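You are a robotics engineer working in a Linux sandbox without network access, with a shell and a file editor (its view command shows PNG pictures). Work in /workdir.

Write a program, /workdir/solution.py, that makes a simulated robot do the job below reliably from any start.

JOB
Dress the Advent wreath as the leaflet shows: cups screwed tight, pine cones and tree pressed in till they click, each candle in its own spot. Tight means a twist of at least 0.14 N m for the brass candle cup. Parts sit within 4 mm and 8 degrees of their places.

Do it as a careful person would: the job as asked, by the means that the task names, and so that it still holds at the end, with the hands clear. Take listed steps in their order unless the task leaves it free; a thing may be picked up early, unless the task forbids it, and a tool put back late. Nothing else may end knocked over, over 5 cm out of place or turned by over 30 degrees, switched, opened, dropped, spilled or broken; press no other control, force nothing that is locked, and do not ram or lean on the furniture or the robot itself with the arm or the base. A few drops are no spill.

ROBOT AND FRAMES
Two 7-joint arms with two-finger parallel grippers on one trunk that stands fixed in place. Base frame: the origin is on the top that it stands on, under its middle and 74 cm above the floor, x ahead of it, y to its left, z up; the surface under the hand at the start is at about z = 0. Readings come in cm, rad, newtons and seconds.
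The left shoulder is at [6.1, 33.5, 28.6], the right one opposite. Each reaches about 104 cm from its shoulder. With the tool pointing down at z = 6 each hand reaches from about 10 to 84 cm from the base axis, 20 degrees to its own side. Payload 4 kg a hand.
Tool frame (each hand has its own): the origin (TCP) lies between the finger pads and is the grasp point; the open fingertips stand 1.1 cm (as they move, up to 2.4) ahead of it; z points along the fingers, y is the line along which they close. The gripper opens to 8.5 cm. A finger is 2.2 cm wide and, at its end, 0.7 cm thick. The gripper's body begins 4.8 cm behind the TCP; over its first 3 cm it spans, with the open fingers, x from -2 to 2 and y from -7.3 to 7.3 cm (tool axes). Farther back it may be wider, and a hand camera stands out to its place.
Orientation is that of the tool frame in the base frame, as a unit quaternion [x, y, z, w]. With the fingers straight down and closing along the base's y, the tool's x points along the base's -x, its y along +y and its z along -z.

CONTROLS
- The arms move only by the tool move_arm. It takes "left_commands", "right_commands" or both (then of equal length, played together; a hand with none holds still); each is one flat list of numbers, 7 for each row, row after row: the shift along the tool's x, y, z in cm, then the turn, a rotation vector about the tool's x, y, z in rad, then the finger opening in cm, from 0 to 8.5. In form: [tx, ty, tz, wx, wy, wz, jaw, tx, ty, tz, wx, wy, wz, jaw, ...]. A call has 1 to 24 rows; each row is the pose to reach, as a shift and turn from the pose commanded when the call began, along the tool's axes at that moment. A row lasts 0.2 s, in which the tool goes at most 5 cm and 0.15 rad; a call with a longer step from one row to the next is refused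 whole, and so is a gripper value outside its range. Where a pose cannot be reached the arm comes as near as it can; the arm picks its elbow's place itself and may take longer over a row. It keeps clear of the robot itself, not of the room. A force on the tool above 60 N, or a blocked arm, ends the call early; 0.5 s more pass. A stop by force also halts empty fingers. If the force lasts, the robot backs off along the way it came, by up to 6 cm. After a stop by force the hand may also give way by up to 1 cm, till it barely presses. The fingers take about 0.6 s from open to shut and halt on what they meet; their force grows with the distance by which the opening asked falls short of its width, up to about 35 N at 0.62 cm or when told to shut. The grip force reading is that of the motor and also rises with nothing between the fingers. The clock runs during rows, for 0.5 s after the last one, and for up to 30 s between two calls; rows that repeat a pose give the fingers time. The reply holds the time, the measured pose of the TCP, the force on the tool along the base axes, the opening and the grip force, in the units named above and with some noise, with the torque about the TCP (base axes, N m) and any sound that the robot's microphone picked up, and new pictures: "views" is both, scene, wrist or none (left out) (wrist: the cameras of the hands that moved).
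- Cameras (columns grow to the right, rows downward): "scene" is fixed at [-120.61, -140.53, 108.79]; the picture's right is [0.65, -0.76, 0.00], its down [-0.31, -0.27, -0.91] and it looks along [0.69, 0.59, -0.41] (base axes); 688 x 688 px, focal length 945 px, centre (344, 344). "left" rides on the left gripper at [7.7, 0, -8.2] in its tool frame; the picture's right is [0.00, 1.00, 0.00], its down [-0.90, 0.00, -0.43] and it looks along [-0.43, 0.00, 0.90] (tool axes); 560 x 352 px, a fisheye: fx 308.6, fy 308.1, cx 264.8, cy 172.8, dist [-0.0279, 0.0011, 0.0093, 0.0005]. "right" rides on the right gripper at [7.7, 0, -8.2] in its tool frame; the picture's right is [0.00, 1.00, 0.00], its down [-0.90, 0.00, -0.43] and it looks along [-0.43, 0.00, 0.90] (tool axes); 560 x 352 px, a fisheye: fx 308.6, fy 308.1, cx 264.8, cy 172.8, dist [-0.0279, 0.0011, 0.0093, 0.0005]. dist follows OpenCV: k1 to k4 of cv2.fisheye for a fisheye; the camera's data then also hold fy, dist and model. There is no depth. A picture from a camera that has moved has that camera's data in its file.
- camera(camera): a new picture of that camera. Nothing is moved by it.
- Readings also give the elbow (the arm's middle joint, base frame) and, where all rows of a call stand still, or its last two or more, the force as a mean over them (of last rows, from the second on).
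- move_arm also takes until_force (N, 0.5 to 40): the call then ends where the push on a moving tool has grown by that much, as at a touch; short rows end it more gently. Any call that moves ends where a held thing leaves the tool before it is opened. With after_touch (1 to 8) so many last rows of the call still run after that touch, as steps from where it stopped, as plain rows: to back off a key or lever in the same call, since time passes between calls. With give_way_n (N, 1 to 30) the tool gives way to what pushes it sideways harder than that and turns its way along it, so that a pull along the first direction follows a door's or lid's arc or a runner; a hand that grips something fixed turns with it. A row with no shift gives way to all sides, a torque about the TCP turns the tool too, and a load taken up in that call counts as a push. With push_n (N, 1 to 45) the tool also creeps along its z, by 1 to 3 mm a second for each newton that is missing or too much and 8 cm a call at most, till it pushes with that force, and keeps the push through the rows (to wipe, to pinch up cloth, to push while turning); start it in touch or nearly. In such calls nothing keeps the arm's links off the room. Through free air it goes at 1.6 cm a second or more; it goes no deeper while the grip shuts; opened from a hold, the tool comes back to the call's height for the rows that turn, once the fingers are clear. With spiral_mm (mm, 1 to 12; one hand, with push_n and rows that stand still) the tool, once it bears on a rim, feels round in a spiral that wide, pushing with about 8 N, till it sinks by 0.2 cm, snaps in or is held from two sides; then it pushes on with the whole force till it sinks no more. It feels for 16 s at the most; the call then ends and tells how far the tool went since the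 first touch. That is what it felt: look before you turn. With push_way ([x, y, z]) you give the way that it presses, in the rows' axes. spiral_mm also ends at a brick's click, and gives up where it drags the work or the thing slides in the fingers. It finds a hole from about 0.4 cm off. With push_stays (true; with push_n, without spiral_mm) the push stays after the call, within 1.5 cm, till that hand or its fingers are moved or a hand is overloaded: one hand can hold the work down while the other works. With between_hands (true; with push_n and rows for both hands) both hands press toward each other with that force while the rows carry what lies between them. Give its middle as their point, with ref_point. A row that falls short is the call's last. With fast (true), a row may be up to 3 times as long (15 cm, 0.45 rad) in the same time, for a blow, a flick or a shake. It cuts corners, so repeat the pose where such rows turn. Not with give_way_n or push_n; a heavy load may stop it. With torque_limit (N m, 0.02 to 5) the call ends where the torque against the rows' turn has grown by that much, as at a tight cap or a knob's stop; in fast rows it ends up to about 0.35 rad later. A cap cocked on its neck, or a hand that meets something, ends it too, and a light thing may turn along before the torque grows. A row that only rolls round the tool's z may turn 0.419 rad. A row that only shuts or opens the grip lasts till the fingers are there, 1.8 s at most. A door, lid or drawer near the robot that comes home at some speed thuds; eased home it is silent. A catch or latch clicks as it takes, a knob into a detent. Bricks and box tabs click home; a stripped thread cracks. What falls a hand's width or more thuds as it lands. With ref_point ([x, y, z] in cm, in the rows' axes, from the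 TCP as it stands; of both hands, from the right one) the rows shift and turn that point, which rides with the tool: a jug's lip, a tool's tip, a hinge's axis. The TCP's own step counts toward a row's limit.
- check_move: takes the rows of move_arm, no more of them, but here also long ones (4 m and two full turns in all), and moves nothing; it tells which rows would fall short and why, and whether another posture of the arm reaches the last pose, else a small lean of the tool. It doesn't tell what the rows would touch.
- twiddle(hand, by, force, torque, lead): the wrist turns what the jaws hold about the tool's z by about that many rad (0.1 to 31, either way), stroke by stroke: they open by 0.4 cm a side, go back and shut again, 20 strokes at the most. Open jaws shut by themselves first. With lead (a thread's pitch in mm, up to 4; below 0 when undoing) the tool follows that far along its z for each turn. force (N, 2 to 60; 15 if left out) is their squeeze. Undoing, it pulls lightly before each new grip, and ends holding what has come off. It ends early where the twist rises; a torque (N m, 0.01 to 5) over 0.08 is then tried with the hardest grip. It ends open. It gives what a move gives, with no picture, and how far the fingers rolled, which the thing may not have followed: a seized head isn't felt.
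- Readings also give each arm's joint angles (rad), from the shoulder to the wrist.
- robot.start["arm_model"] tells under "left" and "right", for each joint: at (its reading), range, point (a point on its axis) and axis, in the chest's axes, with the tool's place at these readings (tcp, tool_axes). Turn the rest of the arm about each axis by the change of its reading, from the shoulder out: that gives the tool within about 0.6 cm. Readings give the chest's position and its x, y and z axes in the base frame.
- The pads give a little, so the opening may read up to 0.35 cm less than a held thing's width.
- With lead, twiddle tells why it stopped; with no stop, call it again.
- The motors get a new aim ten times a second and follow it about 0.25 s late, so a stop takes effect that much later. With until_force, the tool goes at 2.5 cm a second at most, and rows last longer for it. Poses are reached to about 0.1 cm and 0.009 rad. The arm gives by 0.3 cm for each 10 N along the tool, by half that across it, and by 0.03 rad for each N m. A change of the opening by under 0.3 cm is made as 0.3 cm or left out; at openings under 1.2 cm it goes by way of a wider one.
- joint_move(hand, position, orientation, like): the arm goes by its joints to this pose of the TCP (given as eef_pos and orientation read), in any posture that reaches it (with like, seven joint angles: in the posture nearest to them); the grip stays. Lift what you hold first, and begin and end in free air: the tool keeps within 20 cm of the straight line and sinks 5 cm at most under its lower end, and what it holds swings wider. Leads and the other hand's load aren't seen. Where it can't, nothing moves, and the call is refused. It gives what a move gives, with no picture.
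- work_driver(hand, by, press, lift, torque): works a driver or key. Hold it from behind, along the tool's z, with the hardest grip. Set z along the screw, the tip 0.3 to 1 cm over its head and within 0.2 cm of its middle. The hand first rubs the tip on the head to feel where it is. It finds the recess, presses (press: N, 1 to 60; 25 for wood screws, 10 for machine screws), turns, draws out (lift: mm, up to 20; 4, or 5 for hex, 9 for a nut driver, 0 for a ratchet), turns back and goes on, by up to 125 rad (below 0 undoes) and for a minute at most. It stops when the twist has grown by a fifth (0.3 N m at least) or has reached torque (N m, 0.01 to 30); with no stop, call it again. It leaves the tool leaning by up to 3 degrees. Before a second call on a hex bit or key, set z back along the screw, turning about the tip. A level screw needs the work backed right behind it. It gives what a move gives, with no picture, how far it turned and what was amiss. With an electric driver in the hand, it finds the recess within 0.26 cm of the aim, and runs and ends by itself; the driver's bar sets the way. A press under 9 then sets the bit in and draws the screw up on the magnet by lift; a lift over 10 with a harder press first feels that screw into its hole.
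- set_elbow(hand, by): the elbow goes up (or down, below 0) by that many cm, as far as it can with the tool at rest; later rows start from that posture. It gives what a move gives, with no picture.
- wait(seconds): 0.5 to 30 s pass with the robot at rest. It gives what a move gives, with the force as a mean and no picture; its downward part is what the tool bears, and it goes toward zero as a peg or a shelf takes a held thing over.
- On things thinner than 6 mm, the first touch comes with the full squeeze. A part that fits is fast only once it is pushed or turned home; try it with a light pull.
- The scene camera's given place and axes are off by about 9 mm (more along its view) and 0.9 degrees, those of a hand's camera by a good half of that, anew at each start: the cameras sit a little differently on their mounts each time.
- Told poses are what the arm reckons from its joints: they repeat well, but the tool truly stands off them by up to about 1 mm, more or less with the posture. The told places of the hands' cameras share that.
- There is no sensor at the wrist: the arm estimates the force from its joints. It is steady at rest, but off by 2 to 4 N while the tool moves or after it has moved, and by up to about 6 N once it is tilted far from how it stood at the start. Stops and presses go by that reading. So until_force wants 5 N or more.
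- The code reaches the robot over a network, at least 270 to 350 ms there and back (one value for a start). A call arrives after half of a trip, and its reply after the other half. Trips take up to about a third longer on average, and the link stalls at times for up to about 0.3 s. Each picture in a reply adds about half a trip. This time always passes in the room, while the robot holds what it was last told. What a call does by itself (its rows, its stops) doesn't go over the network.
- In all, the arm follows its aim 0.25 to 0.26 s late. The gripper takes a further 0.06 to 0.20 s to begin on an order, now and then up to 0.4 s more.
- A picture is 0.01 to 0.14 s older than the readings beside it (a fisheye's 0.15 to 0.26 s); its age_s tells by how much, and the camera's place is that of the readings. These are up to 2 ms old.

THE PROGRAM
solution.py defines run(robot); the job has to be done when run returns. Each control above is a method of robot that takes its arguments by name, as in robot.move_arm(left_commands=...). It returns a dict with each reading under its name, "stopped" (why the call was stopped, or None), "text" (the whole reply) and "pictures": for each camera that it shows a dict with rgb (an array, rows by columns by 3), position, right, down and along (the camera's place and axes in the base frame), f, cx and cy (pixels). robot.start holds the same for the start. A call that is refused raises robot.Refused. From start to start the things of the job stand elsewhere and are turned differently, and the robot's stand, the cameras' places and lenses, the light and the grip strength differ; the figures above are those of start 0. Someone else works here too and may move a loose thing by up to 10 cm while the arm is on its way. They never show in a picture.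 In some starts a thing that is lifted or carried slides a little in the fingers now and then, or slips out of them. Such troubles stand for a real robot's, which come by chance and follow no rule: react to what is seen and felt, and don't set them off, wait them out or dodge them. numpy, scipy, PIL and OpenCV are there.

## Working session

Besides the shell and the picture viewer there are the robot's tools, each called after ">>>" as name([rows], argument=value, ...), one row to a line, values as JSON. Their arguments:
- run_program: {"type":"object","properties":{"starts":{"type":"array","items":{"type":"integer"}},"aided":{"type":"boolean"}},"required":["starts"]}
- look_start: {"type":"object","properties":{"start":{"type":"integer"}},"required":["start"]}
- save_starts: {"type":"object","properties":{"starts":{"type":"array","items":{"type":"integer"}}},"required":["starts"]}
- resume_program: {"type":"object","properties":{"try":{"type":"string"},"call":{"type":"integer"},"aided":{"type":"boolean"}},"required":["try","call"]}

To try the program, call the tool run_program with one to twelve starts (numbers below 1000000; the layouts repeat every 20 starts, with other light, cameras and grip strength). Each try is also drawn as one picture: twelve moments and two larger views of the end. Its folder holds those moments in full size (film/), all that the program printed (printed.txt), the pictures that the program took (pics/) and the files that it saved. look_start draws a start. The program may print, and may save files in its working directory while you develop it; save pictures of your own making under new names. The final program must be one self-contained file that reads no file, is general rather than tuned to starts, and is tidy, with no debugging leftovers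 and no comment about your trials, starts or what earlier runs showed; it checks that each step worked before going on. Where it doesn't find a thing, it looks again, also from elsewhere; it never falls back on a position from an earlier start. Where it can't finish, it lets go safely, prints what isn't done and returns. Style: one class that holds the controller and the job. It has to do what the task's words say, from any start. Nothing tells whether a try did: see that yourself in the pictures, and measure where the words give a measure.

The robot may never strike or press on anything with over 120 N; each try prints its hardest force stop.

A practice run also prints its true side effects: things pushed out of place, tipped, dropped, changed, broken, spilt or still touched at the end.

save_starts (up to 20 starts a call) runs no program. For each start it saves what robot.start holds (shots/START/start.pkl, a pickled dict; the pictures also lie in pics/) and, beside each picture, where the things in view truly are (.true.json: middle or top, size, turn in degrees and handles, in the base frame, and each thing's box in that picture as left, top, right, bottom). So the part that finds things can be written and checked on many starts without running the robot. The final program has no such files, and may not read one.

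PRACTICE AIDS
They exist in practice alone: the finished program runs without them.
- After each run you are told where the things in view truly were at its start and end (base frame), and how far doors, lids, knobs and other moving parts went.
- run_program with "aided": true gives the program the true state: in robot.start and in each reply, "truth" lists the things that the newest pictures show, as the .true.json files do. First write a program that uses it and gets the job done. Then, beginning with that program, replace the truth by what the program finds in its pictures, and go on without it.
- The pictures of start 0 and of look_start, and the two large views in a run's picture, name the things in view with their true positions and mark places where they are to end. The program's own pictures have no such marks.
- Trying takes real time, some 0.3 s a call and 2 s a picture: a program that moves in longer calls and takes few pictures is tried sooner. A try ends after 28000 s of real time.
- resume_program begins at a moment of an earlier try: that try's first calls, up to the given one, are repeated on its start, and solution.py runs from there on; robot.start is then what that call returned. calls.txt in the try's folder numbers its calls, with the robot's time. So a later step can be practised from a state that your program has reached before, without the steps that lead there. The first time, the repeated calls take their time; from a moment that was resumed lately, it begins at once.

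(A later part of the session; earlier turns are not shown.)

```bash
cd /workdir && sed -n 420,900p dev/core.py
```

```text
    def floor(self, points):
        """Height of the table, board or plate under each point."""
        height = np.zeros(points.shape[:-1])
        for board in self.boards:
            ahead, aside = seen_from(board, points)
            height[(np.abs(ahead) < 14.1) & (np.abs(aside) < 13.6)] = BOARD_TOP
        if self.wreath is not None:
            height[np.hypot(*seen_from(self.wreath, points)) < 13] = PLATE_TOP
        return height

    def room(self, pose, gap, obstacles, part=None):
        """Least distance of the hand, and of a part that it carries, from the obstacles; below 0 if on the floor."""
        axes, boxes = tool_axes(*pose[3:]), hand_boxes(gap)
        local = (obstacles - pose[:3]) @ axes
        local = local[np.abs(local[:, :2]).max(axis=1) < 14]
        room = box_distance(local, boxes)
        corners = [(box[i, 0], side * box[1, 1], box[1, 2]) for box in boxes for i in (0, 1) for side in (-1, 1)]
        low = pose[:3] + corners @ axes.T
        if part is not None:
            foot, axis = part.in_hand
            tall, wide = np.max(OUTLINE[part.kind], axis=0)
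            along = (local - foot) @ axis
            off = np.linalg.norm(local - foot - along[:, None] * axis, axis=1) - wide
            room = min(room, np.maximum(off, np.maximum(-along, along - tall)).min(initial=9.0))
            ends = pose[:3] + np.array([foot, foot + tall * axis]) @ axes.T
            low = np.vstack([low, ends - wide * np.hypot(*(axes @ axis)[:2]) * UP])
        height = (low[:, 2] - self.floor(low)).min()
        return room if height > .1 else min(room, height - .1)

    def ease(self, hand, pose, gap, obstacles, rise):
        """How well a pose, and the way straight down to it, suit the hand; None if they do not."""
        way = [above(pose, height) for height in (0, rise / 3, rise)]
        if not all(self.reaches(hand, row) for row in way):
            return None
        room = 4.0
        for row in way:
            room = min(room, self.room(row, gap, obstacles))
            if room < .1:
                return None
        spin = abs(self.posture(hand, pose)[6])
        return min(room, 1.2) + .1 * room - .12 * spin - 3 * max(spin - 2.5, 0)

    def travel(self, hand, pose):
        """Up, across and down, as low as is safe."""
        start, obstacles = self.pose(hand), self.obstacles()
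        gap = self.gap(hand) if self.held[hand] else max(self.jaw[hand], self.gap(hand))
        best = None
        for height in max(start[2], pose[2]) + np.arange(0, 26, 2.0):
            corners = [np.r_[start[:2], height, start[3:]], np.r_[pose[:2], height, pose[3:]]]
            rows = self.between(hand, corners, 2.0)
            room = min(self.room(row, gap, obstacles, self.held[hand]) for row in rows)
            score = min(room, 1.8) - .5 * sum(not self.reaches(hand, row) for row in rows)
            if best is None or score > best[0] + .05:
                best = score, corners
            if score >= 1.8:
                break
        self.log("travel", hand, pose, "height", best[1][0][2], "score", best[0])
        stopped = self.move(hand, *best[1], step=3.0 if self.held[hand] else 4.0)
        self.check_grip(hand)
        if not stopped and not self.arrived(hand, best[1][1], 1.0):
            self.rise_to(hand, 30)
            self.swing(hand, np.r_[pose[:2], max(pose[2], 30), pose[3:]])
        if not stopped and not self.arrived(hand, pose, .3):
            stopped = self.move(hand, np.r_[pose[:2], self.pose(hand)[2], pose[3:]], pose)
            self.check_grip(hand)
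        if stopped or not self.arrived(hand, pose):
            raise RuntimeError(f"the {hand} hand did not get to its place")

    def mirrored(self, hand, pose):
        return np.multiply(pose, (1, self.arm[hand].side, 1, self.arm[hand].side, 1))

    def straighten(self, hand):
        """Bring the elbow back up and the wrist off its limits, in free air."""
        pose = self.pose(hand)
        q, now = self.posture(hand, pose), np.array(self.now[hand + "_joint angles"])
        if np.abs(q - now).max() > .45 or abs(q[6]) > 2.7:
            self.rise_to(hand, 26)
            pose = self.pose(hand)
            if not self.swing(hand, np.r_[pose[:3], self.bearing(hand, pose), 0]):
                self.rise_to(hand, 32)
                self.swing(hand, self.mirrored(hand, SURVEY[0]))

    def park(self, hand):
        if not self.arrived(hand, self.mirrored(hand, PARK), 1.0):
            self.straighten(hand)
            self.travel(hand, self.mirrored(hand, PARK))

    def use(self, hand):
        """Get the other hand out of the way and this one ready."""
        self.park(HANDS[hand == "left"])
        self.straighten(hand)

    # ---------------------------------------------------------------- cameras

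    def look(self, hand):
        picture = self.robot.camera(camera=hand)["pictures"][hand]
        u, _, v = np.linalg.svd(np.stack([picture[name] for name in ("right", "down", "along")], axis=1))
        if self.held[hand]:
            self.follow_held(hand)
        return SimpleNamespace(hand=hand, rgb=cv2.GaussianBlur(picture["rgb"], (0, 0), .7), axes=u @ v,
                               place=np.array(picture["position"]), focal=np.array([picture["f"], picture["fy"]]),
                               centre=np.array([picture["cx"], picture["cy"]]), dist=np.array(picture["dist"]),
                               tool=self.measured(hand), gap=self.gap(hand), shares=None)

    def eye(self, view):
        """The camera's true place and axes."""
        mount = self.mount[view.hand]
        return view.place + view.axes @ mount[:3], view.axes @ cv2.Rodrigues(mount[3:])[0]

    def project(self, view, points):
        place, axes = self.eye(view)
        local = (points - place) @ axes
        off = np.hypot(local[..., 0], local[..., 1]) + 1e-9
        angle = np.arctan2(off, local[..., 2])
        bent = angle * np.polyval([*view.dist[::-1], 1], np.minimum(angle, 1.3) ** 2)
        return view.centre + view.focal * local[..., :2] * (bent / off)[..., None]

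    def at_height(self, view, pixels, z):
        """Where the rays of these pixels meet a level plane."""
        place, axes = self.eye(view)
        flat = (pixels - view.centre) / view.focal
        bent = angle = np.linalg.norm(flat, axis=-1, keepdims=True) + 1e-9
        for _ in range(5):
            angle = bent / np.polyval([*view.dist[::-1], 1], angle ** 2)
        rays = np.concatenate([flat / bent * np.sin(angle), np.cos(angle)], axis=-1) @ axes.T
        return place + rays * (z - place[2]) / np.minimum(rays[..., 2:], -1e-3)

    def looking_at(self, point, yaw, distance, slant):
        """The pose whose camera looks at a point from that far, slanted from straight above."""
        tilt = slant - .445
        return np.r_[point + distance * leaning(yaw, slant) - tool_axes(yaw, tilt) @ (7.7, 0, -8.2), yaw, tilt]

    def hidden(self, view, part=None):
        """Mask of the pixels that the fingers cover, and the parts in front of this one."""
        mask, eye = np.zeros(view.rgb.shape[:2], np.uint8), self.eye(view)[0]
        place, axes = view.tool
        for (low, high), side in product(hand_boxes(view.gap + .2)[:6], (-1, 1)):
            points = np.array(list(product(*np.linspace(low, high, 4).T))) * (1, side, 1)
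            paint(mask, [self.project(view, place + points @ axes.T)] * 2)
        for other in self.parts if part else ():
            nearer = np.linalg.norm(middle_of(other) - eye) < np.linalg.norm(middle_of(part) - eye)
            if nearer and np.linalg.norm(middle_of(other) - middle_of(part)) > 1.5:
                paint(mask, self.project(view, rings(other)))
        return mask

    # ---------------------------------------------------------------- colours and outlines

    def shares(self, view, rgb):
        """How likely pixels are to show each of the COLOURS."""
        tints = tint(rgb) - self.table[view.hand]
        light, glare = tints[..., 0], np.clip((rgb.max(axis=-1, keepdims=True) - np.float32(243)) / 200, 0, 1)
        odds = []
        for dimmest, dim, bright, spread in COLOURS.values():
            share = np.clip((light - dim[0]) / (bright[0] - dim[0]), 0, 1)[..., None]
            off = tints[..., 1:] - np.float32(dim[1:]) - share * np.float32(np.subtract(bright, dim)[1:])
            misfit = (off ** 2 / (np.float32(spread) ** 2 + glare ** 2)).sum(axis=-1)
            misfit += ((light - np.clip(light, dimmest, bright[0])) / .1) ** 2
            odds.append((1 + misfit / 6) ** -4 / np.sqrt(np.prod(spread) * (bright[0] - dimmest)))
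        return dict(zip(COLOURS, odds / (sum(odds) + .1)))

    def votes(self, views, points, against_table=False):
        """For each colour, the share of the views in which each point has it."""
        total, count = 0, .3
        for view in views:
            if view.shares is None:
                half = cv2.resize(view.rgb, None, fx=.5, fy=.5, interpolation=cv2.INTER_AREA)
                view.shares = np.float32(np.dstack(list(self.shares(view, half).values())))
            pixels = self.project(view, points)
            seen = (sample(self.hidden(view), pixels, 1) == 0) & (np.linalg.norm(points - view.place, axis=-1) < 75)
            if against_table:
                seen &= self.in_the_open(view.place + (points - view.place) / (1 - points[..., 2:] / view.place[2]))
            total, count = total + seen[..., None] * sample(view.shares, pixels / 2 - .25), count + seen
        return dict(zip(COLOURS, np.moveaxis(total / count[..., None], -1, 0)))

    def contour(self, view, part):
        """Pixels along the outline that a part should have, their outward normals, and its points there."""
        points = rings(part)
        pixels = self.project(view, points)
        corner = pixels.min(axis=(0, 1)) - 2
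        size = pixels.max(axis=(0, 1)) + 2 - corner
        zoom = 300 / size.max()
        mask = paint(np.zeros(np.ceil(zoom * size[::-1]).astype(int), np.uint8), zoom * (pixels - corner))
        edge = max(cv2.findContours(mask, cv2.RETR_EXTERNAL, cv2.CHAIN_APPROX_NONE)[0], key=len)[:, 0]
        edge = ndimage.gaussian_filter1d(edge.astype(float), 2.5, axis=0, mode="wrap") / zoom + corner
        along = (np.roll(edge, -2, axis=0) - np.roll(edge, 2, axis=0))[::10]
        normals = along[:, ::-1] * (-1, 1) / (np.linalg.norm(along, axis=1, keepdims=True) + 1e-9)
        nearest = cKDTree(pixels.reshape(-1, 2)).query(edge[::10])[1]
        keep = nearest >= (points.shape[1] if part.sunk and part.kind in CANDLES else 0)
        return edge[::10][keep], normals[keep], points.reshape(-1, 3)[nearest[keep]]

    def edges(self, view, part, hidden, within):
        """For points on a part's outline, how far out the picture's edge lies and how sure that is."""
        pixels, normals, points = self.contour(view, part)
        free = (sample(hidden, pixels + 2 * normals, 1) == 0) & (sample(hidden, pixels - 2 * normals, 1) == 0)
        if not free.any():
            return None
        pixels, normals, points = pixels[free], normals[free], points[free]
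        scale = view.focal[0] / np.linalg.norm(points.mean(axis=0) - view.place)
        sigma = max(within * scale, .8)
        step = max(.5, sigma / 5)
        reach = int(2.5 * sigma / step) + 8
        offsets = step * np.arange(-reach, reach + 1)
        lines = pixels[:, None] + offsets[:, None] * normals[:, None]
        rgb = sample(view.rgb, lines).astype(np.float32)
        shares = self.shares(view, rgb)
        like = shares[part.kind] + .6 * shares.get(MISTAKEN_FOR.get(part.kind), 0)
        bare = (points - part.foot) @ part.axis < BARE.get(part.kind, -1)
        like[bare] = 1 - shares["table"][bare]
        like = ndimage.uniform_filter1d(like, 5, axis=1)
        change = (rgb[:, 9:-5] - rgb[:, 5:-9]) / (rgb.mean(axis=(1, 2), keepdims=True) + 30)
        contrast = np.sqrt(.25 * change.mean(axis=2) ** 2 + 2 * (np.diff(change, axis=2) ** 2).sum(axis=2))
        edge = contrast * (.05 + like[:, 2:-12]) * (1 - .75 * like[:, 12:-2]) * (sample(hidden, lines[:, 7:-7], 1) == 0)
        odds = (edge / (edge.max(axis=1, keepdims=True) + .02)) ** 3 * np.exp(-.5 * (offsets[7:-7] / sigma) ** 2)
        return SimpleNamespace(view=view, points=points, normals=normals, scale=scale, sure=odds.max(axis=1),
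                               off=odds @ offsets[7:-7] / (odds.sum(axis=1) + 1e-9))

    def fit(self, parts, views, freedom, pivot, within):
        """Move parts as one body till their outlines lie on the pictures' edges.

        Freedom lists the likely twists about the pivot. Gives how well the outlines agree, and the twist made.
        """
        pairs = [(view, part, self.hidden(view, part)) for view in views for part in parts
                 if (np.abs(self.project(view, middle_of(part)) - view.centre) < view.centre + 50).all()]
        freedom, total, sure = np.array(freedom, float), np.zeros(len(freedom)), np.zeros(1)
        for within in np.geomspace(within, .06, 7):
            found = [edge for edge in (self.edges(*pair, within) for pair in pairs) if edge]
            if not found:
                return 0.0, total @ freedom
            slopes = np.hstack([self.slopes(edge, freedom, pivot) for edge in found])
            sure, off = np.hstack([edge.sure for edge in found]), np.hstack([edge.off for edge in found])
            weighted = slopes * np.hstack([.3 * edge.sure / (1 + (.05 * edge.scale) ** 2) for edge in found])
            step = np.linalg.solve(weighted @ slopes.T + np.eye(len(freedom)), 1.3 * weighted @ off - total)
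            total += step
            shift, turn = (step @ freedom)[:3], Rotation.from_rotvec((step @ freedom)[3:])
            for part in parts:
                part.foot, part.axis = pivot + shift + turn.apply(part.foot - pivot), turn.apply(part.axis)
            pivot = pivot + shift
        return sure.sum() / (len(sure) + 10), total @ freedom

    def slopes(self, edge, twists, pivot):
        """How many pixels each twist moves each point of an outline outward."""
        moved = edge.points + .01 * (twists[:, None, :3] + np.cross(twists[:, None, 3:], edge.points - pivot))
        return 100 * ((self.project(edge.view, moved) - self.project(edge.view, edge.points)) * edge.normals).sum(axis=2)

    # ---------------------------------------------------------------- finding the wreath

    def holes(self, view):
        """Pixels of the round dark dots with light wood all round them."""
        grey = view.rgb[..., 0].astype(np.float32)
        wood = cv2.morphologyEx(grey, cv2.MORPH_CLOSE, cv2.getStructuringElement(cv2.MORPH_ELLIPSE, (33, 33)))
        _, _, boxes, middles = cv2.connectedComponentsWithStats((grey < .55 * wood).astype(np.uint8))
        found = []
        for area, middle in zip(boxes[1:, cv2.CC_STAT_AREA], middles[1:]):
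            if not 8 <= area <= 900:
                continue
            point = self.at_height(view, middle, PLATE_TOP)
            rim, ring = (self.project(view, point + r * circle(UP, 24)).astype(np.float32) for r in (.4, .72))
            around = sample(grey, ring)
            if not .45 < area / (cv2.contourArea(rim) + 1e-6) < 1.6 or around.min() < max(.72 * np.median(around), 60):
                continue
            inside = cv2.fillPoly(np.zeros(grey.shape, np.uint8), [np.round(ring).astype(np.int32)], 1) > 0
            dark = np.clip((.8 - grey[inside] / np.median(around)) / .35, 0, 1)
            if dark.sum() > .6 * area:
                found.append(dark @ np.argwhere(inside)[:, ::-1] / dark.sum())
        return np.reshape(found, (-1, 2))

    def hole_matches(self, views, within):
        """The wreath's holes as seen: each a view, a place on the wreath and a pixel."""
        matches = []
        for view in views:
            pixels = self.holes(view)
            points = self.at_height(view, pixels, PLATE_TOP)
            for angle in (None, 0, 90, 180, 270):
                off = np.linalg.norm(points - self.spot(angle, PLATE_TOP), axis=1)
                if off.min(initial=99) < within:
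                    matches.append((view, angle, pixels[off.argmin()]))
        return matches

    def hole_misses(self, matches, wreath):
        return np.ravel([self.project(view, self.spot(angle, PLATE_TOP, wreath)) - pixel for view, angle, pixel in matches])

    def set_wreath(self, wreath):
        self.wreath = wreath
        for part in self.parts:
            if part.step:
                part.foot, part.axis = self.spot(part.step[1], HOME[part.kind]), UP

    def find_wreath(self, views):
        """Roughly, as a ring of fir round a wooden plate with a red bow at its rim."""
        def stencils(ahead, aside):
            out = np.hypot(ahead, aside)
            return np.abs(out - 12) < 1.4, np.abs(out - 12) < 1.4, out < 9.5, (np.abs(ahead - 14) < 1.3) & (np.abs(aside) < 3.5)

        votes = self.votes(views, GRID + 3.5 * UP)
        layers = votes["fir"], votes["fir"], 1 - votes["fir"] - votes["table"], votes["red"] + votes["pink"]
        wreath, score = best_match(layers, stencils, range(0, 360, 5))
        self.log("find_wreath", wreath, score)
        if score < .5:
            raise RuntimeError("the wreath is not to be seen")
        self.set_wreath(wreath)

    def calibrate(self, hand):
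        """Fit the camera's mount, and the wreath's place, to the holes as seen from several sides."""
        self.use(hand)
        middle, views = self.spot(None, 0), []
        for turn, height in ((-2.0, 24), (-1.3, 13), (0, 13), (1.3, 13), (2.0, 24)):
            yaw = self.bearing(hand, middle) + turn
            self.travel(hand, np.r_[middle - heading(yaw) + height * UP, yaw, 0])
            views.append(self.look(hand))
        matches = self.hole_matches(views, 2.5)
        if len(matches) < 10:
            raise RuntimeError("the wreath's holes are not to be seen")

        def misses(x):
            self.mount[hand] = x[:6]
            return np.r_[self.hole_misses(matches, x[6:]), x[:3] / 2, x[3:6] / .04]

        fit = least_squares(misses, np.r_[self.mount[hand], self.wreath], loss="soft_l1", f_scale=.5, x_scale="jac")
        self.log("calibrate", hand, len(matches), fit.x, "rms", np.std(fit.fun))
        if np.median(np.abs(fit.fun)) > .8:
            self.mount[hand] = np.zeros(6)
            raise RuntimeError("the views of the wreath's holes do not agree")
        self.mount[hand], self.wreath = fit.x[:6], fit.x[6:]
        self.calibrated.add(hand)

    def track_wreath(self, views, within):
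        """Correct the wreath's place by its holes and the parts fixed on it; tells whether they were seen."""
        fixed = [part for part in self.parts if part.step and part.kind not in CANDLES]
        freedom = TWISTS[[0, 1, 5]] * np.c_[[within, within, within / 10]]
        score, twist = self.fit(fixed, views, freedom, self.spot(None, 0), within)
        self.set_wreath(self.wreath + twist[[0, 1, 5]] * (score > .3))
        matches, before = self.hole_matches(views, .5 + within), self.wreath
        if score <= .3 and len(matches) < 2:
            self.log("wreath unseen", len(matches), score)
            return False
        stiffness = np.array([1, 1, 8]) * (8 if score > .3 else .3)
        fit = least_squares(lambda x: np.r_[self.hole_misses(matches, x), (x - before) * stiffness], before, loss="soft_l1")
        self.set_wreath(fit.x)
        self.log("wreath", len(matches), "score", score, "twist", twist[[0, 1, 5]], "holes", fit.x - before, self.wreath)
        return True

    # ---------------------------------------------------------------- finding the rest

    def find_surroundings(self, views):
        """The table's edges, the leaflet that leans on it, and the two boards."""
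        def leaflet(ahead, aside):
            wide, end = np.abs(aside) < 20.5, np.abs(np.abs(aside) - 23) < 1.6
            return wide & (np.abs(ahead - 1.5) < 1.5), wide & (np.abs(ahead + 1.5) < 1.5), end & (np.abs(ahead - 1) < 2)

        def board(ahead, aside):
            out = np.maximum(np.abs(ahead), np.abs(aside))
            return np.abs(out - 12) < 1.5, np.abs(out - 15.5) < 1.5, out < 13

        votes = self.votes(views, GRID)
        table, paper = votes["table"], votes["tree"] + votes["cream"]
        xs, ys = GRID[(table > .5).sum(axis=1) > 12, 0, 0], GRID[0, (table > .5).sum(axis=0) > 12, 1]
        self.bounds = far, right, left = xs.max() + 2, ys.min() - 2, ys.max() + 2
        self.leaflet, score = best_match((paper, 1 - paper, table), leaflet, range(-40, 41, 2))
        x, y, yaw = self.leaflet
        sheet = [(x, y, 0) + aside * heading(yaw + np.pi / 2) + up * leaning(yaw, .5)
                 for aside in np.arange(-21, 21.1, 1.5) for up in np.arange(0, 30.1, 1.5)]
        walls = [np.mgrid[far:far + 1, right:left:2.5, 2:45:2.5], np.mgrid[0:far:2.5, left:left + 1, 2:45:2.5],
                 np.mgrid[0:far:2.5, right:right + 1, 2:20:2.5]]
        self.surroundings = np.vstack([sheet, *(wall.reshape(3, -1).T for wall in walls)])
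        self.log("leaflet", self.leaflet, score, "bounds", self.bounds)
        votes = self.votes(views, GRID + BOARD_TOP * UP)
        wood, allowed = votes["board"] + .5 * votes["plate"], np.abs(GRID[..., 1] - (left + right) / 2) < (left - right) / 2
        self.boards = []
        for _ in range(2):
            for other in (self.wreath, *self.boards):
                allowed &= np.hypot(*seen_from(other, GRID)) > 22
            place, score = best_match((wood, 1 - wood, wood), board, range(-45, 46, 3), allowed)
            self.log("board", place, score)
            if score > .5:
                self.boards.append(place)

    def in_the_open(self, points):
        """Which points lie over the table, and not behind the leaflet or the arms' posts."""
        (far, right, left), (x, y, z) = self.bounds, np.moveaxis(points, -1, 0)
        ahead, aside = seen_from(self.leaflet, points)
        behind = (ahead > .55 * z) & (np.abs(aside) < 22 + .5 * np.maximum(ahead, 0))
        for arm in self.arm.values():
            behind |= np.hypot(np.maximum(x - arm.shoulder[0], 0), y - arm.shoulder[1]) < 6.5
        return (x > 2) & (x < far - 2) & (y > right + 2) & (y < left - 2) & ~behind

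    def standing(self, kind, point, views, within):
        """The best fit of a part that stands upright near a point, on what is under it or in a hole."""
        floor, fits = self.floor(point[None])[0], []
        for sunk in {SOCKET[kind] if floor else 0, 0 if 0 in RESTS[kind] else SOCKET[kind]}:
            part = new_part(kind, np.r_[point[:2], floor - sunk], UP, sunk)
            part.score = self.fit([part], views, TWISTS[:2], part.foot, within)[0]
            fits.append(part)
        return max(fits, key=lambda part: part.score)

    def fit_freely(self, part, views, within):
        freedom = np.vstack([TWISTS[:3], np.c_[np.zeros((2, 3)), .4 * across(part.axis)]])
        part.score = self.fit([part], views, freedom, middle_of(part), within)[0]
        return part

    def any_way_up(self, kind, point, views, guesses=()):
        """The best fit of a part with its middle near a point, taken as standing where that fits about as well."""
        half = OUTLINE[kind][-1][0] / 2
        axes = [UP, -UP] + [leaning(yaw, lean) for yaw in np.radians(range(0, 360, 45)) for lean in (.8, 1.7)]
        axes = [axis for axis in axes if kind == "cup" or axis[2] > -.8]
        fits = sorted((self.fit_freely(new_part(kind, point - half * axis, axis), views, 1.2) for axis in axes),
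                      key=lambda part: -part.score)[:2]
        fits += [new_part(kind, part.foot + 2 * half * part.axis, -part.axis) for part in fits if part.axis[2] < .8]
        best = max((self.fit_freely(part, views, .6) for part in (*fits, *guesses)), key=lambda part: part.score)
        upright = self.standing(kind, middle_of(best), views, .7)
        self.log("  any_way_up", kind, best.foot, best.axis, best.score, "upright", upright.score)
        return upright if upright.score + .06 * (abs(best.axis[2]) > .9) > best.score else best

    def best_views(self, views, point, count):
        clear = [view for view in views if not sample(self.hidden(view), self.project(view, point + 1.5 * circle(UP, 4)), 1).any()]
        return sorted(clear, key=lambda view: np.linalg.norm(view.place - point))[:count]

    def seeds(self, volume, points, count):
        """The middles of the strongest blobs of votes."""
        volume, seeds = ndimage.gaussian_filter(volume, .6), []
        while len(seeds) < count and volume.max() > .3:
            peak = np.unravel_index(volume.argmax(), volume.shape)
            distance = np.linalg.norm(points[..., :2] - points[peak][:2], axis=-1)
            labels = ndimage.label((volume > .75 * volume[peak]) & (distance < 8), np.ones((3, 3, 3)))[0]
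            blob = labels == labels[peak]
            seeds.append(np.average(points[blob], axis=0, weights=volume[blob] ** 4))
            volume[:, ndimage.binary_dilation(blob.any(axis=0), iterations=2)] = 0
        return seeds

    def missing(self, kind):
        return sum(step[0] == kind for step in STEPS) - sum(part.kind == kind for part in self.parts)

    def admit(self, candidates, least):
        """Take on the best candidates that are still wanted and overlap no other part."""
        def core(part):
            return part.foot + np.linspace(1, OUTLINE[part.kind][-1][0] - 1, 8)[:, None] * part.axis

        for part in sorted(candidates, key=lambda part: -part.score):
            apart = all(cKDTree(core(other)).query(core(part))[0].min() > 1.4 for other in self.parts)
            if part.score > least and self.missing(part.kind) and apart and self.in_the_open(middle_of(part)):
                self.parts.append(part)

    def find_parts(self, views):
        """The loose parts: first those upright in their boards, then the others in any pose."""
        points = GRID + np.arange(1, 9, 1.3)[:, None, None, None] * UP
        votes = self.votes(views, points, against_table=True)

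        def away_from(things, distance):
            return cKDTree(np.vstack(things)).query(points, distance_upper_bound=distance)[0] > distance

        def seeds(kind, spare):
            known = [surface(OUTLINE[part.kind], part.foot, part.axis) for part in self.parts]
            volume = votes[kind] * free * away_from([self.fixtures, *known], 1.6)
            if kind in ("red", "pink", "cup"):
                volume *= away_from([self.posts() if kind == "cup" else self.bow()], 1.2)
            return [(seed, self.best_views(views, seed, 5)) for seed in self.seeds(volume, points, self.missing(kind) + spare)]

        free = self.in_the_open(points) & (points[..., 2] > self.floor(points) + .3)
        self.admit([self.standing(kind, seed, near, 1.0) for kind in OUTLINE if self.missing(kind)
                    for seed, near in seeds(kind, 2) if self.floor(seed[None])[0] == BOARD_TOP], .45)
        for part in self.parts:
            part.examined = True
        self.admit([self.any_way_up(kind, seed, near) for kind in OUTLINE if self.missing(kind)
                    for seed, near in seeds(kind, 2)], .25)
        self.log("parts", *(f"\n      {p.kind} {p.foot} {p.axis} {p.score:.2f} {p.examined}" for p in self.parts if not p.step))

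    def survey(self, count):
        """Look the table over with both hands, each time from somewhat different places."""
        views, vary = [], (0, 1, -1)[count % 3]
        for hand in HANDS:
            self.use(hand)
            self.rise_to(hand, 30)
            self.jaw[hand] = 8.5
            for pose in SURVEY:
                if self.move(hand, self.mirrored(hand, np.add(pose, (vary, -2 * abs(vary), 0, .35 * vary, 0)))):
                    raise RuntimeError(f"the {hand} hand met something while it looked round")
                views.append(self.look(hand))
            self.table[hand] = table_tint(views[-len(SURVEY):])
        self.find_wreath(views)
        for hand in reversed(HANDS):
            if hand not in self.calibrated:
```

```bash
cd /workdir && sed -n 900,1400p dev/core.py
```

```text
            if hand not in self.calibrated:
                self.calibrate(hand)
        self.track_wreath(views, .8)
        self.find_surroundings(views)
        self.parts = [part for part in self.parts if part.step]
        self.parts = [part for part in self.parts
                      if part.kind not in CANDLES or self.stands_home(part, self.best_views(views, middle_of(part), 5))]
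        self.find_parts(views)

    def examine(self, part):
        """Look at a part closely from three sides; gives it as it is seen there."""
        middle, obstacles = middle_of(part), self.obstacles()
        for hand, distance in product(sorted(HANDS, key=lambda hand: -self.arm[hand].side * (middle[1] - 5)), (25, 31, 37)):
            poses = [self.looking_at(middle, self.bearing(hand, middle) + turn, distance, .35) for turn in np.arange(-2, 2.1, .25)]
            poses = [pose for pose in poses if (self.ease(hand, pose, 7, obstacles, 3) or 0) > .9]
            if len(poses) > 1 and poses[-1][3] - poses[0][3] > 1.4:
                break
        else:
            raise RuntimeError(f"the {part.kind} lies where it cannot be seen closely")
        self.use(hand)
        self.jaw[hand], views = 7.0, []
        for pose in (poses[0], poses[len(poses) // 2], poses[-1]):
            self.travel(hand, pose)
            views.append(self.look(hand))
        self.parts = [other for other in self.parts if other is not part]
        best = self.any_way_up(part.kind, middle, views, [part])
        self.log("examined", part.kind, best.foot, best.axis, best.score)
        if best.score < .23:
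            raise RuntimeError(f"the {part.kind} is not where it seemed to be")
        best.examined = True
        self.parts.append(best)
        return best

    def locate(self, hand, part, within):
        """Correct a part's place if it is seen well; tells whether it is still there."""
        seen = new_part(part.kind, part.foot, part.axis, part.sunk)
        score, twist = self.fit([seen], [self.look(hand)], TWISTS[:2], part.foot, within)
        self.log("locate", part.kind, score, twist[:2])
        near = np.linalg.norm(twist) < 2.5 * within
        if near and score > .24:
            part.foot = seen.foot
        return near and score > .11

    # ---------------------------------------------------------------- planning a grasp

    def holding_pose(self, in_hand, foot, yaw, lean=0.0):
        """The pose in which a held part has its foot at a place and leans toward yaw by so much."""
        own_foot, axis = in_hand
        tilt = wrap(lean - np.arctan2(axis[0], -axis[2]))
        return np.r_[foot - tool_axes(yaw, tilt) @ own_foot, yaw, tilt]

    def best_seating(self, hand, in_hand, gap, goals, obstacles):
        """Of goals, each a foot, a yaw and a lean, the one that suits the hand best: its merit and the goal."""
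        rated = []
        for goal in goals:
            pose = self.holding_pose(in_hand, *goal)
            ease = self.ease(hand, pose, gap + .6, obstacles, 5) if abs(pose[4]) < 1.25 else None
            if ease is not None:
                rated.append((ease - tilt_cost(pose[4]), goal))
        return max(rated, key=lambda pair: pair[0], default=None)

    def upright_at(self, foot):
        return [(foot, yaw, 0) for yaw in np.radians(range(0, 360, 15))]

    def grasps(self, part, hands, square):
        """The pinches that hold a part, cheapest first. In a square one the fingers close across its axis."""
        (heights, most), toward = GRIPS[part.kind], np.arctan2(part.axis[1], part.axis[0])
        lean, turned = round(lean_of(part), 3), Rotation.from_rotvec(toward * UP).as_matrix()
        yaws = np.radians(range(0, 360, 180 if square and abs(part.axis[2]) < .99 else 15))
        tilts = np.radians(np.arange(-67.5, 68, 7.5) if square else range(-30, 31, 15))
        options = [(tilt_cost(tilt) + .7 * heights.index(height) + most - past
                    + max(0, np.linalg.norm((part.foot - self.arm[hand].shoulder)[:2]) - 48) / 8, hand, height, past, tilt)
                   for hand, height, past, tilt in product(hands, heights, np.arange(most, -.1, -.3), tilts)]
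        for (cost, hand, height, past, tilt), yaw in product(sorted(options), yaws):
            held = pinch(part.kind, lean, height, past, yaw, tilt)
            if held and held[2] < (2 if square else 4):
                yield SimpleNamespace(cost=cost, hand=hand, height=height, width=held[1], risk=held[2],
                                      offset=np.r_[turned @ held[0], toward + yaw, tilt])

    def grasp_pose(self, part, grasp):
        return np.r_[part.foot, 0, 0] + grasp.offset

    def plan_grasp(self, part, obstacles, goals=None, hands=HANDS, seatings=None):
        """The best grasp with which a part can be taken up, and brought to one of the goals if any are given."""
        seatings, best = {} if seatings is None else seatings, None
        for grasp in self.grasps(part, hands, square=bool(goals)):
            if best and 3.2 - grasp.cost < best.merit:
                break
            if best and 3.2 - grasp.cost - grasp.risk < best.merit:
                continue
            pose = self.grasp_pose(part, grasp)
            for grasp.spare in (1.8, 1.0):
                ease = self.ease(grasp.hand, pose, grasp.width + grasp.spare, obstacles, 6)
                if ease is not None:
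                    break
            if ease is None or self.room(pose, grasp.width, obstacles) < 0:
                continue
            axes = tool_axes(*pose[3:])
            in_hand = (part.foot - pose[:3]) @ axes, part.axis @ axes
            key = (grasp.hand, *np.round(np.ravel(in_hand), 1))
            if key not in seatings:
                seatings[key] = self.best_seating(grasp.hand, in_hand, grasp.width, goals, obstacles) if goals else (1.6, None)
            if seatings[key]:
                grasp.merit = ease + seatings[key][0] + grasp.spare - 1.8 - grasp.cost - grasp.risk
                if not best or grasp.merit > best.merit:
                    best, grasp.goal = grasp, seatings[key][1]
        return best

    def seat_goals(self, part, angle):
        """The part upright in its seat. One that is pressed in from the top need not be held all the way down."""
        return self.upright_at(self.spot(angle, (ENTERED if part.kind in BARE and lean_of(part) > .3 else HOME)[part.kind]))

    def free_spots(self, obstacles):
        """Flat places well apart, with room all round them and at a handy distance from a shoulder."""
        points = GRID[self.in_the_open(GRID[..., None, :] + 9 * circle(UP, 8)).all(axis=2)]
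        points[:, 2] = self.floor(points)
        level = (self.floor(points[:, None] + 6.5 * circle(UP, 12)) == points[:, 2:]).all(axis=1)
        room = cKDTree(obstacles[:, :2]).query(points[:, :2])[0]
        reach = np.min([np.linalg.norm((points - arm.shoulder)[:, :2], axis=1) for arm in self.arm.values()], axis=0)
        merit = np.minimum(room, 11) - np.abs(reach - 42) / 4 - points[:, 2] / 2 - 20 * (~level | (points[:, 2] == PLATE_TOP))
        spots = []
        while len(spots) < 2 or len(spots) < 6 and merit.max() > 2:
            spots.append(points[merit.argmax()])
            merit[np.linalg.norm(points - spots[-1], axis=1) < 8] = -99
        return spots

    def plan_stopover(self, part, angle, obstacles):
        """The best grasp that brings a part to rest on a free spot, in a pose that is nearer to its seat."""
        plans, spots, seatings = [], self.free_spots(obstacles), {}
        for lean in RESTS[part.kind]:
            rated = []
            for spot, yaw in product(spots, np.radians(range(0, 360, 30))):
                there = new_part(part.kind, resting_foot(part.kind, leaning(yaw, lean), spot), leaning(yaw, lean))
                onward = lean and self.plan_grasp(there, obstacles, self.seat_goals(there, angle), seatings=seatings)
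                if onward or lean < lean_of(part) - .3:
                    rated.append((onward.merit if onward else -9 * bool(lean), there.foot, yaw))
            best = max((merit for merit, _, _ in rated), default=0)
            goals = [goal for merit, foot, yaw in rated if merit > best - 1
                     for goal in ((foot, yaw, lean), (foot, yaw + np.pi, -lean))]
            grasp = goals and self.plan_grasp(part, obstacles, goals)
            self.log("stopovers", lean, len(goals), best, grasp and grasp.merit)
            if grasp:
                grasp.merit = min(grasp.merit, best)
                plans.append(grasp)
                if grasp.merit > -1:
                    break
        return max(plans, key=lambda grasp: grasp.merit, default=None)

    # ---------------------------------------------------------------- handling

    def follow_held(self, hand):
        part, (place, axes) = self.held[hand], self.measured(hand)
        part.foot, part.axis = place + axes @ part.in_hand[0], axes @ part.in_hand[1]
        return part.foot

    def forget(self, hand):
        self.parts = [part for part in self.parts if part is not self.held[hand]]
        self.held[hand] = None

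    def check_grip(self, hand):
        if self.held[hand] and self.gap(hand) < .5 or "left the tool" in (self.now["stopped"] or ""):
            self.log("LOST", self.held[hand] and self.held[hand].kind)
            self.forget(hand)
            raise RuntimeError(f"a part slipped out of the {hand} hand")

    def check_held(self, view):
        """See whether the held part has slid or turned in the fingers."""
        part, (place, axes) = self.held[view.hand], view.tool
        freedom = [np.r_[.4 * UP, 0, 0, 0], np.r_[.1 * np.cross(axes[:, 1], UP), 0, 0, 0], np.r_[.04 * axes[:, 1], 0, 0, 0],
                   np.r_[0, 0, 0, .05 * axes[:, 1]], np.r_[0, 0, 0, .03 * np.cross(axes[:, 1], UP)]]
        before = part.foot
        score = self.fit([part], [view], freedom, part.foot + part.grasp.height * part.axis, .35)[0]
        self.log("held", part.kind, score, (part.foot - before) @ axes, part.axis @ axes)
        if score > .25 and np.linalg.norm(part.foot - before) > .28:
            part.in_hand = (part.foot - place) @ axes, part.axis @ axes
        self.follow_held(view.hand)

    def close_on(self, part, grasp):
        """Go down round a part, looking on the way, and shut the fingers on it."""
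        hand, width = grasp.hand, grasp.width
        self.jaw[hand] = width + grasp.spare
        self.travel(hand, above(self.grasp_pose(part, grasp), 6))
        if not self.locate(hand, part, .5):
            raise RuntimeError(f"the {part.kind} is no longer in its place")
        pose = self.grasp_pose(part, grasp)
        if self.move(hand, np.r_[pose[:2], self.pose(hand)[2], pose[3:]], pose, step=.5, until_force=10):
            raise RuntimeError(f"the hand met something on its way to the {part.kind}")
        self.locate(hand, part, .25)
        pose = self.grasp_pose(part, grasp)
        self.settle(hand, pose)
        self.stay(hand, jaw=0)
        self.log("gripped", self.gap(hand), "at", pose)
        if not width - .7 < self.gap(hand) < width + .6:
            self.stay(hand, jaw=max(width, self.gap(hand)) + 1.5)
            raise RuntimeError(f"the fingers did not close on the {part.kind} as they should")
        place, axes = self.measured(hand)
        part.grasp, part.origin = grasp, self.pose(hand)
        squared = (1, abs(part.axis @ axes[:, 1]) > .15, 1)
        part.in_hand = (part.foot - place) @ axes * squared, part.axis @ axes * squared
        self.held[hand] = part

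    def pick(self, part, grasp):
        self.log("plan", part.kind, part.foot, part.axis, {k: np.round(v, 2).tolist() if k not in ("hand", "goal") else v for k, v in vars(grasp).items()})
        self.use(grasp.hand)
        self.close_on(part, grasp)
        part.sunk = 0
        self.shift(grasp.hand, 2.5 * UP, step=1.0)
        self.check_grip(grasp.hand)

    def release(self, hand):
        self.follow_held(hand)
        self.held[hand] = None
        self.stay(hand, jaw=self.gap(hand) + .7)
        self.shift(hand, 6 * UP, step=2.0)

    def set_down(self, hand, pose):
        """Lower the held part to a pose till it bears, and let it go."""
        part = self.held[hand]
        self.travel(hand, above(pose, 4))
        self.move(hand, above(pose, -.8), step=.3, until_force=6)
        self.check_grip(hand)
        if self.pose(hand)[2] > pose[2] + 1.0 and abs(pose[4]) < .3:
            self.press(hand, 10, 2, spiral_mm=4)
        self.release(hand)
        part.examined = False

    def touch_top(self, hand, point, obstacles):
        """Come down on a point with shut fingers; tells whether something was felt there."""
        tip = fingertip(0) * UP, -UP
        goals = [(point, yaw, lean) for yaw in np.radians(range(0, 360, 15)) for lean in (0, -.4, .4)]
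        seating = self.best_seating(hand, tip, 0, goals, obstacles)
        if not seating:
            return False
        pose = self.holding_pose(tip, *seating[1])
        self.travel(hand, above(pose, 3))
        self.stay(hand, jaw=0)
        return bool(self.move(hand, above(pose, -.6), step=.2, until_force=6))

    def drag(self, part, obstacles):
        """Shift a part that no grasp can get at, with shut fingers on top of it, to where there is more room."""
        points, near = surface(OUTLINE[part.kind], part.foot, part.axis, .4), cKDTree(obstacles)
        ways = [heading(yaw) for yaw in np.radians(range(0, 360, 20))]
        room = [sum(np.minimum(near.query(points + far * way)[0], 1.5).mean() for far in (1, 2, 3)) for way in ways]
        way = ways[np.argmax(room + self.chance.normal(0, .1, len(ways)))]
        aim = middle_of(part) + self.chance.normal(0, .8) * part.axis
        top = points[np.argmax(points[:, 2] - .3 * np.linalg.norm(points - aim, axis=1))]
        hand = HANDS[int(top[1] < 0)]
        self.use(hand)
        self.log("drag", part.kind, top, way)
        if self.touch_top(hand, top, obstacles):
            self.shift(hand, -.15 * UP)
            self.shift(hand, 3.5 * way, step=.4, until_force=9)
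        self.shift(hand, 5 * UP, step=2.0)
        part.examined = False

    def clear_away(self, part, grasp, obstacles):
        """Lift a part out of a tight place and lay it on a free spot, across the arm's line."""
        self.pick(part, grasp)
        hand, (own_foot, axis), tilt = grasp.hand, part.in_hand, grasp.offset[4]
        poses = []
        for spot, turn in product(self.free_spots(obstacles), np.arange(-1.6, 1.7, .2)):
            bearing = self.bearing(hand, spot)
            axes = tool_axes(bearing + turn, tilt)
            pose = np.r_[resting_foot(part.kind, axes @ axis, spot) - axes @ own_foot, bearing + turn, tilt]
            ease = self.ease(hand, pose, grasp.width + .7, obstacles, 4)
            if ease is not None:
                poses.append((ease - abs(heading(bearing) @ axes @ axis) - np.linalg.norm(spot - part.foot) / 40, pose))
        self.set_down(hand, max(poses, key=lambda pair: pair[0], default=(0, part.origin))[1])

    def fetch(self, kind, angle):
        """Take up a part of this kind so that it can go into its seat, turning it over first if need be."""
        for _ in range(5):
            loose = [part for part in self.parts if part.kind == kind and not part.step]
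            if not loose:
                raise RuntimeError(f"no loose {kind} is to be seen")
            part = min(loose, key=lambda part: (part.axis[2] > .99, np.linalg.norm(part.foot[:2] - self.wreath[:2])))
            if not part.examined:
                part = self.examine(part)
            obstacles = self.obstacles(but=part)
            direct = self.plan_grasp(part, obstacles, self.seat_goals(part, angle))
            anyhow = direct or self.plan_grasp(part, obstacles)
            hard = anyhow and (not direct or direct.merit < -2 and lean_of(part) > .3)
            stopover = hard and self.plan_stopover(part, angle, obstacles)
            if stopover and (not direct or stopover.merit > direct.merit + 1.5):
                self.pick(part, stopover)
                self.set_down(stopover.hand, self.holding_pose(part.in_hand, *stopover.goal))
            elif direct:
                self.pick(part, direct)
                return direct.hand
            elif anyhow:
                self.clear_away(part, anyhow, obstacles)
            else:
                self.drag(part, obstacles)
        raise RuntimeError(f"the {kind} could not be brought into a pose to work from")

    def insert(self, hand, angle):
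        """Bring the held part over its seat and feel it in."""
        part = self.held[hand]
        mouth, home = MOUTH[part.kind], HOME[part.kind]
        for spiral in (4, 6, 8):
            goals = self.upright_at(self.spot(angle, home))
            seating = self.best_seating(hand, part.in_hand, self.gap(hand), goals, self.obstacles())
            yaw = (seating[1] if seating else part.grasp.goal)[1]

            def over(height):
                return self.holding_pose(part.in_hand, self.spot(angle, mouth + height), yaw)

            for pose in (over(6), *(np.r_[self.spot(angle, max(z, over(8)[2])), yaw, 0] for z in (18, 25))):
                self.travel(hand, pose)
                view = self.look(hand)
                self.check_held(view)
                if self.track_wreath([view], .5):
                    break
            else:
                raise RuntimeError("the wreath is no longer in its place")
            if not self.arrived(hand, over(6), 2.0):
                self.travel(hand, over(6))
            self.move(hand, over(1.3), step=1.5)
            self.check_grip(hand)
            self.check_held(self.look(hand))
            self.move(hand, over(.6))
            self.settle(hand, over(.6))
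            self.heard = ""
            self.move(hand, above(self.pose(hand), home - mouth - 1.1), step=.15, until_force=6)
            self.check_grip(hand)
            self.log("touch", self.follow_held(hand), self.spot(angle, mouth), self.now[hand + "_wrist_force"], self.heard)
            if self.follow_held(hand)[2] > ENTERED[part.kind] - .15:
                self.press(hand, 10, 2, spiral_mm=spiral)
                self.check_grip(hand)
            if "snap" in self.heard or home - .4 < self.follow_held(hand)[2] < ENTERED[part.kind]:
                return
            self.shift(hand, 3 * UP, step=1.0)
        raise RuntimeError(f"the {part.kind} did not find its seat")

    # ---------------------------------------------------------------- the steps

    def screw_tight(self, hand):
        """Turn the cup down its thread till the twist tells that it is tight."""
        part = self.held[hand]
        if abs(self.pose(hand)[4]) > .03 or part.grasp.width > 3.2:
            self.release(hand)
            part.axis = UP
            grasp = self.plan_grasp(part, self.obstacles(but=part), self.upright_at(part.foot), [hand])
            if not grasp or abs(grasp.offset[4]) > .03:
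                raise RuntimeError("there is no room to turn the cup")
            self.close_on(part, grasp)
        self.held[hand] = None
        rolled, tight = 0, False
        for _ in range(4):
            stopped = self.call("twiddle", hand, hand=hand, by=25, lead=1.0, torque=TIGHT)
            rolled += self.now["fingers rolled"]
            tight = "rose to the torque" in (stopped or "")
            self.log("twiddle", rolled, stopped, self.measured(hand)[0], self.heard)
            if tight:
                break
        if tight and rolled < 12:
            tight = False
            self.call("twiddle", hand, hand=hand, by=-abs(rolled) - 3, lead=-1.0, torque=2 * TIGHT)
            self.stay(hand, jaw=self.gap(hand) + .7)
        self.jaw[hand] = self.gap(hand)
        self.shift(hand, 6 * UP, step=2.0)
        if not tight:
            raise RuntimeError("the cup did not run down its thread")

    def click_in(self, hand, angle):
        """Push the part home in the grip, and if it does not click, with shut fingers on its top."""
        part = self.held[hand]
        if "snap" not in self.heard:
            self.press(hand, 17, 6)
        self.release(hand)
        if "snap" in self.heard:
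            return
        top = self.spot(angle, HOME[part.kind] + OUTLINE[part.kind][-1][0])
        if self.touch_top(hand, top, self.obstacles(but=part)):
            for force in (20, 30, 44):
                if "snap" in self.heard or self.press(hand, force, 6) or not self.arrived(hand, top + fingertip(0) * UP, 1.5):
                    break
        self.shift(hand, 4 * UP, step=2.0)
        if "snap" not in self.heard:
            raise RuntimeError(f"the {part.kind} did not click")

    def push_down(self, hand):
        """Push the candle to the bottom of its cup."""
        part = self.held[hand]
        for force in (8, 15):
            self.press(hand, force, 6)
            if self.follow_held(hand)[2] < HOME[part.kind] + .4:
                self.release(hand)
                return
        self.shift(hand, 3 * UP, step=1.0)
        raise RuntimeError(f"the {part.kind} candle did not go down in its cup")

    def install(self, kind, angle):
        hand = self.fetch(kind, angle)
        part = self.held[hand]
        self.insert(hand, angle)
        if kind == "cup":
            self.screw_tight(hand)
        elif kind in CANDLES:
            self.push_down(hand)
        else:
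            self.click_in(hand, angle)
        part.step, part.sunk = (kind, angle), MOUTH[kind] - HOME[kind]
        self.set_wreath(self.wreath)
        view = self.look(hand)
        self.track_wreath([view], .4)
        if kind in CANDLES and not self.stands_home(part, [view]):
            part.step = None
            raise RuntimeError(f"the {kind} candle is not to be seen in its cup")

    def stands_home(self, part, views):
        seen = new_part(part.kind, part.foot, UP, part.sunk)
        score, twist = self.fit([seen], views, TWISTS[:5] * np.c_[[.1, .1, .3, .05, .05]], part.foot, .4)
        self.log("home", part.kind, score, twist)
        return score > .12 and abs(twist[2]) < .7 and seen.axis[2] > .99

    def to_do(self):
        return [step for step in STEPS if all(part.step != step for part in self.parts)]

    def let_go(self):
        """Put what a hand holds back where it was taken from, and lift the hands clear."""
        for hand in HANDS:
            if self.held[hand]:
                try:
                    self.set_down(hand, self.held[hand].origin)
                except (RuntimeError, self.robot.Refused):
                    if self.held[hand]:
                        self.move(hand, above(self.pose(hand), -self.pose(hand)[2]), step=.4, until_force=6)
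                        self.release(hand)
            self.rise_to(hand, 22)

    def run(self):
        for hand in HANDS:
            self.rise_to(hand, 33)
            self.swing(hand, self.mirrored(hand, SURVEY[0]))
        for count in range(9):
            try:
                self.survey(count)
                for step in self.to_do():
                    self.log("STEP", step)
                    self.install(*step)
                break
            except (RuntimeError, self.robot.Refused) as trouble:
                print("Looking again:", trouble)
                self.log("TROUBLE", trouble)
                self.let_go()
        for hand in HANDS:
            try:
                self.park(hand)
            except (RuntimeError, self.robot.Refused):
                self.rise_to(hand, 30)
        if self.to_do():
            print("Not done:", ", ".join(kind for kind, _ in self.to_do()))
        else:
            print("The wreath is dressed.")


def run(robot):
    WreathJob(robot).run()
```

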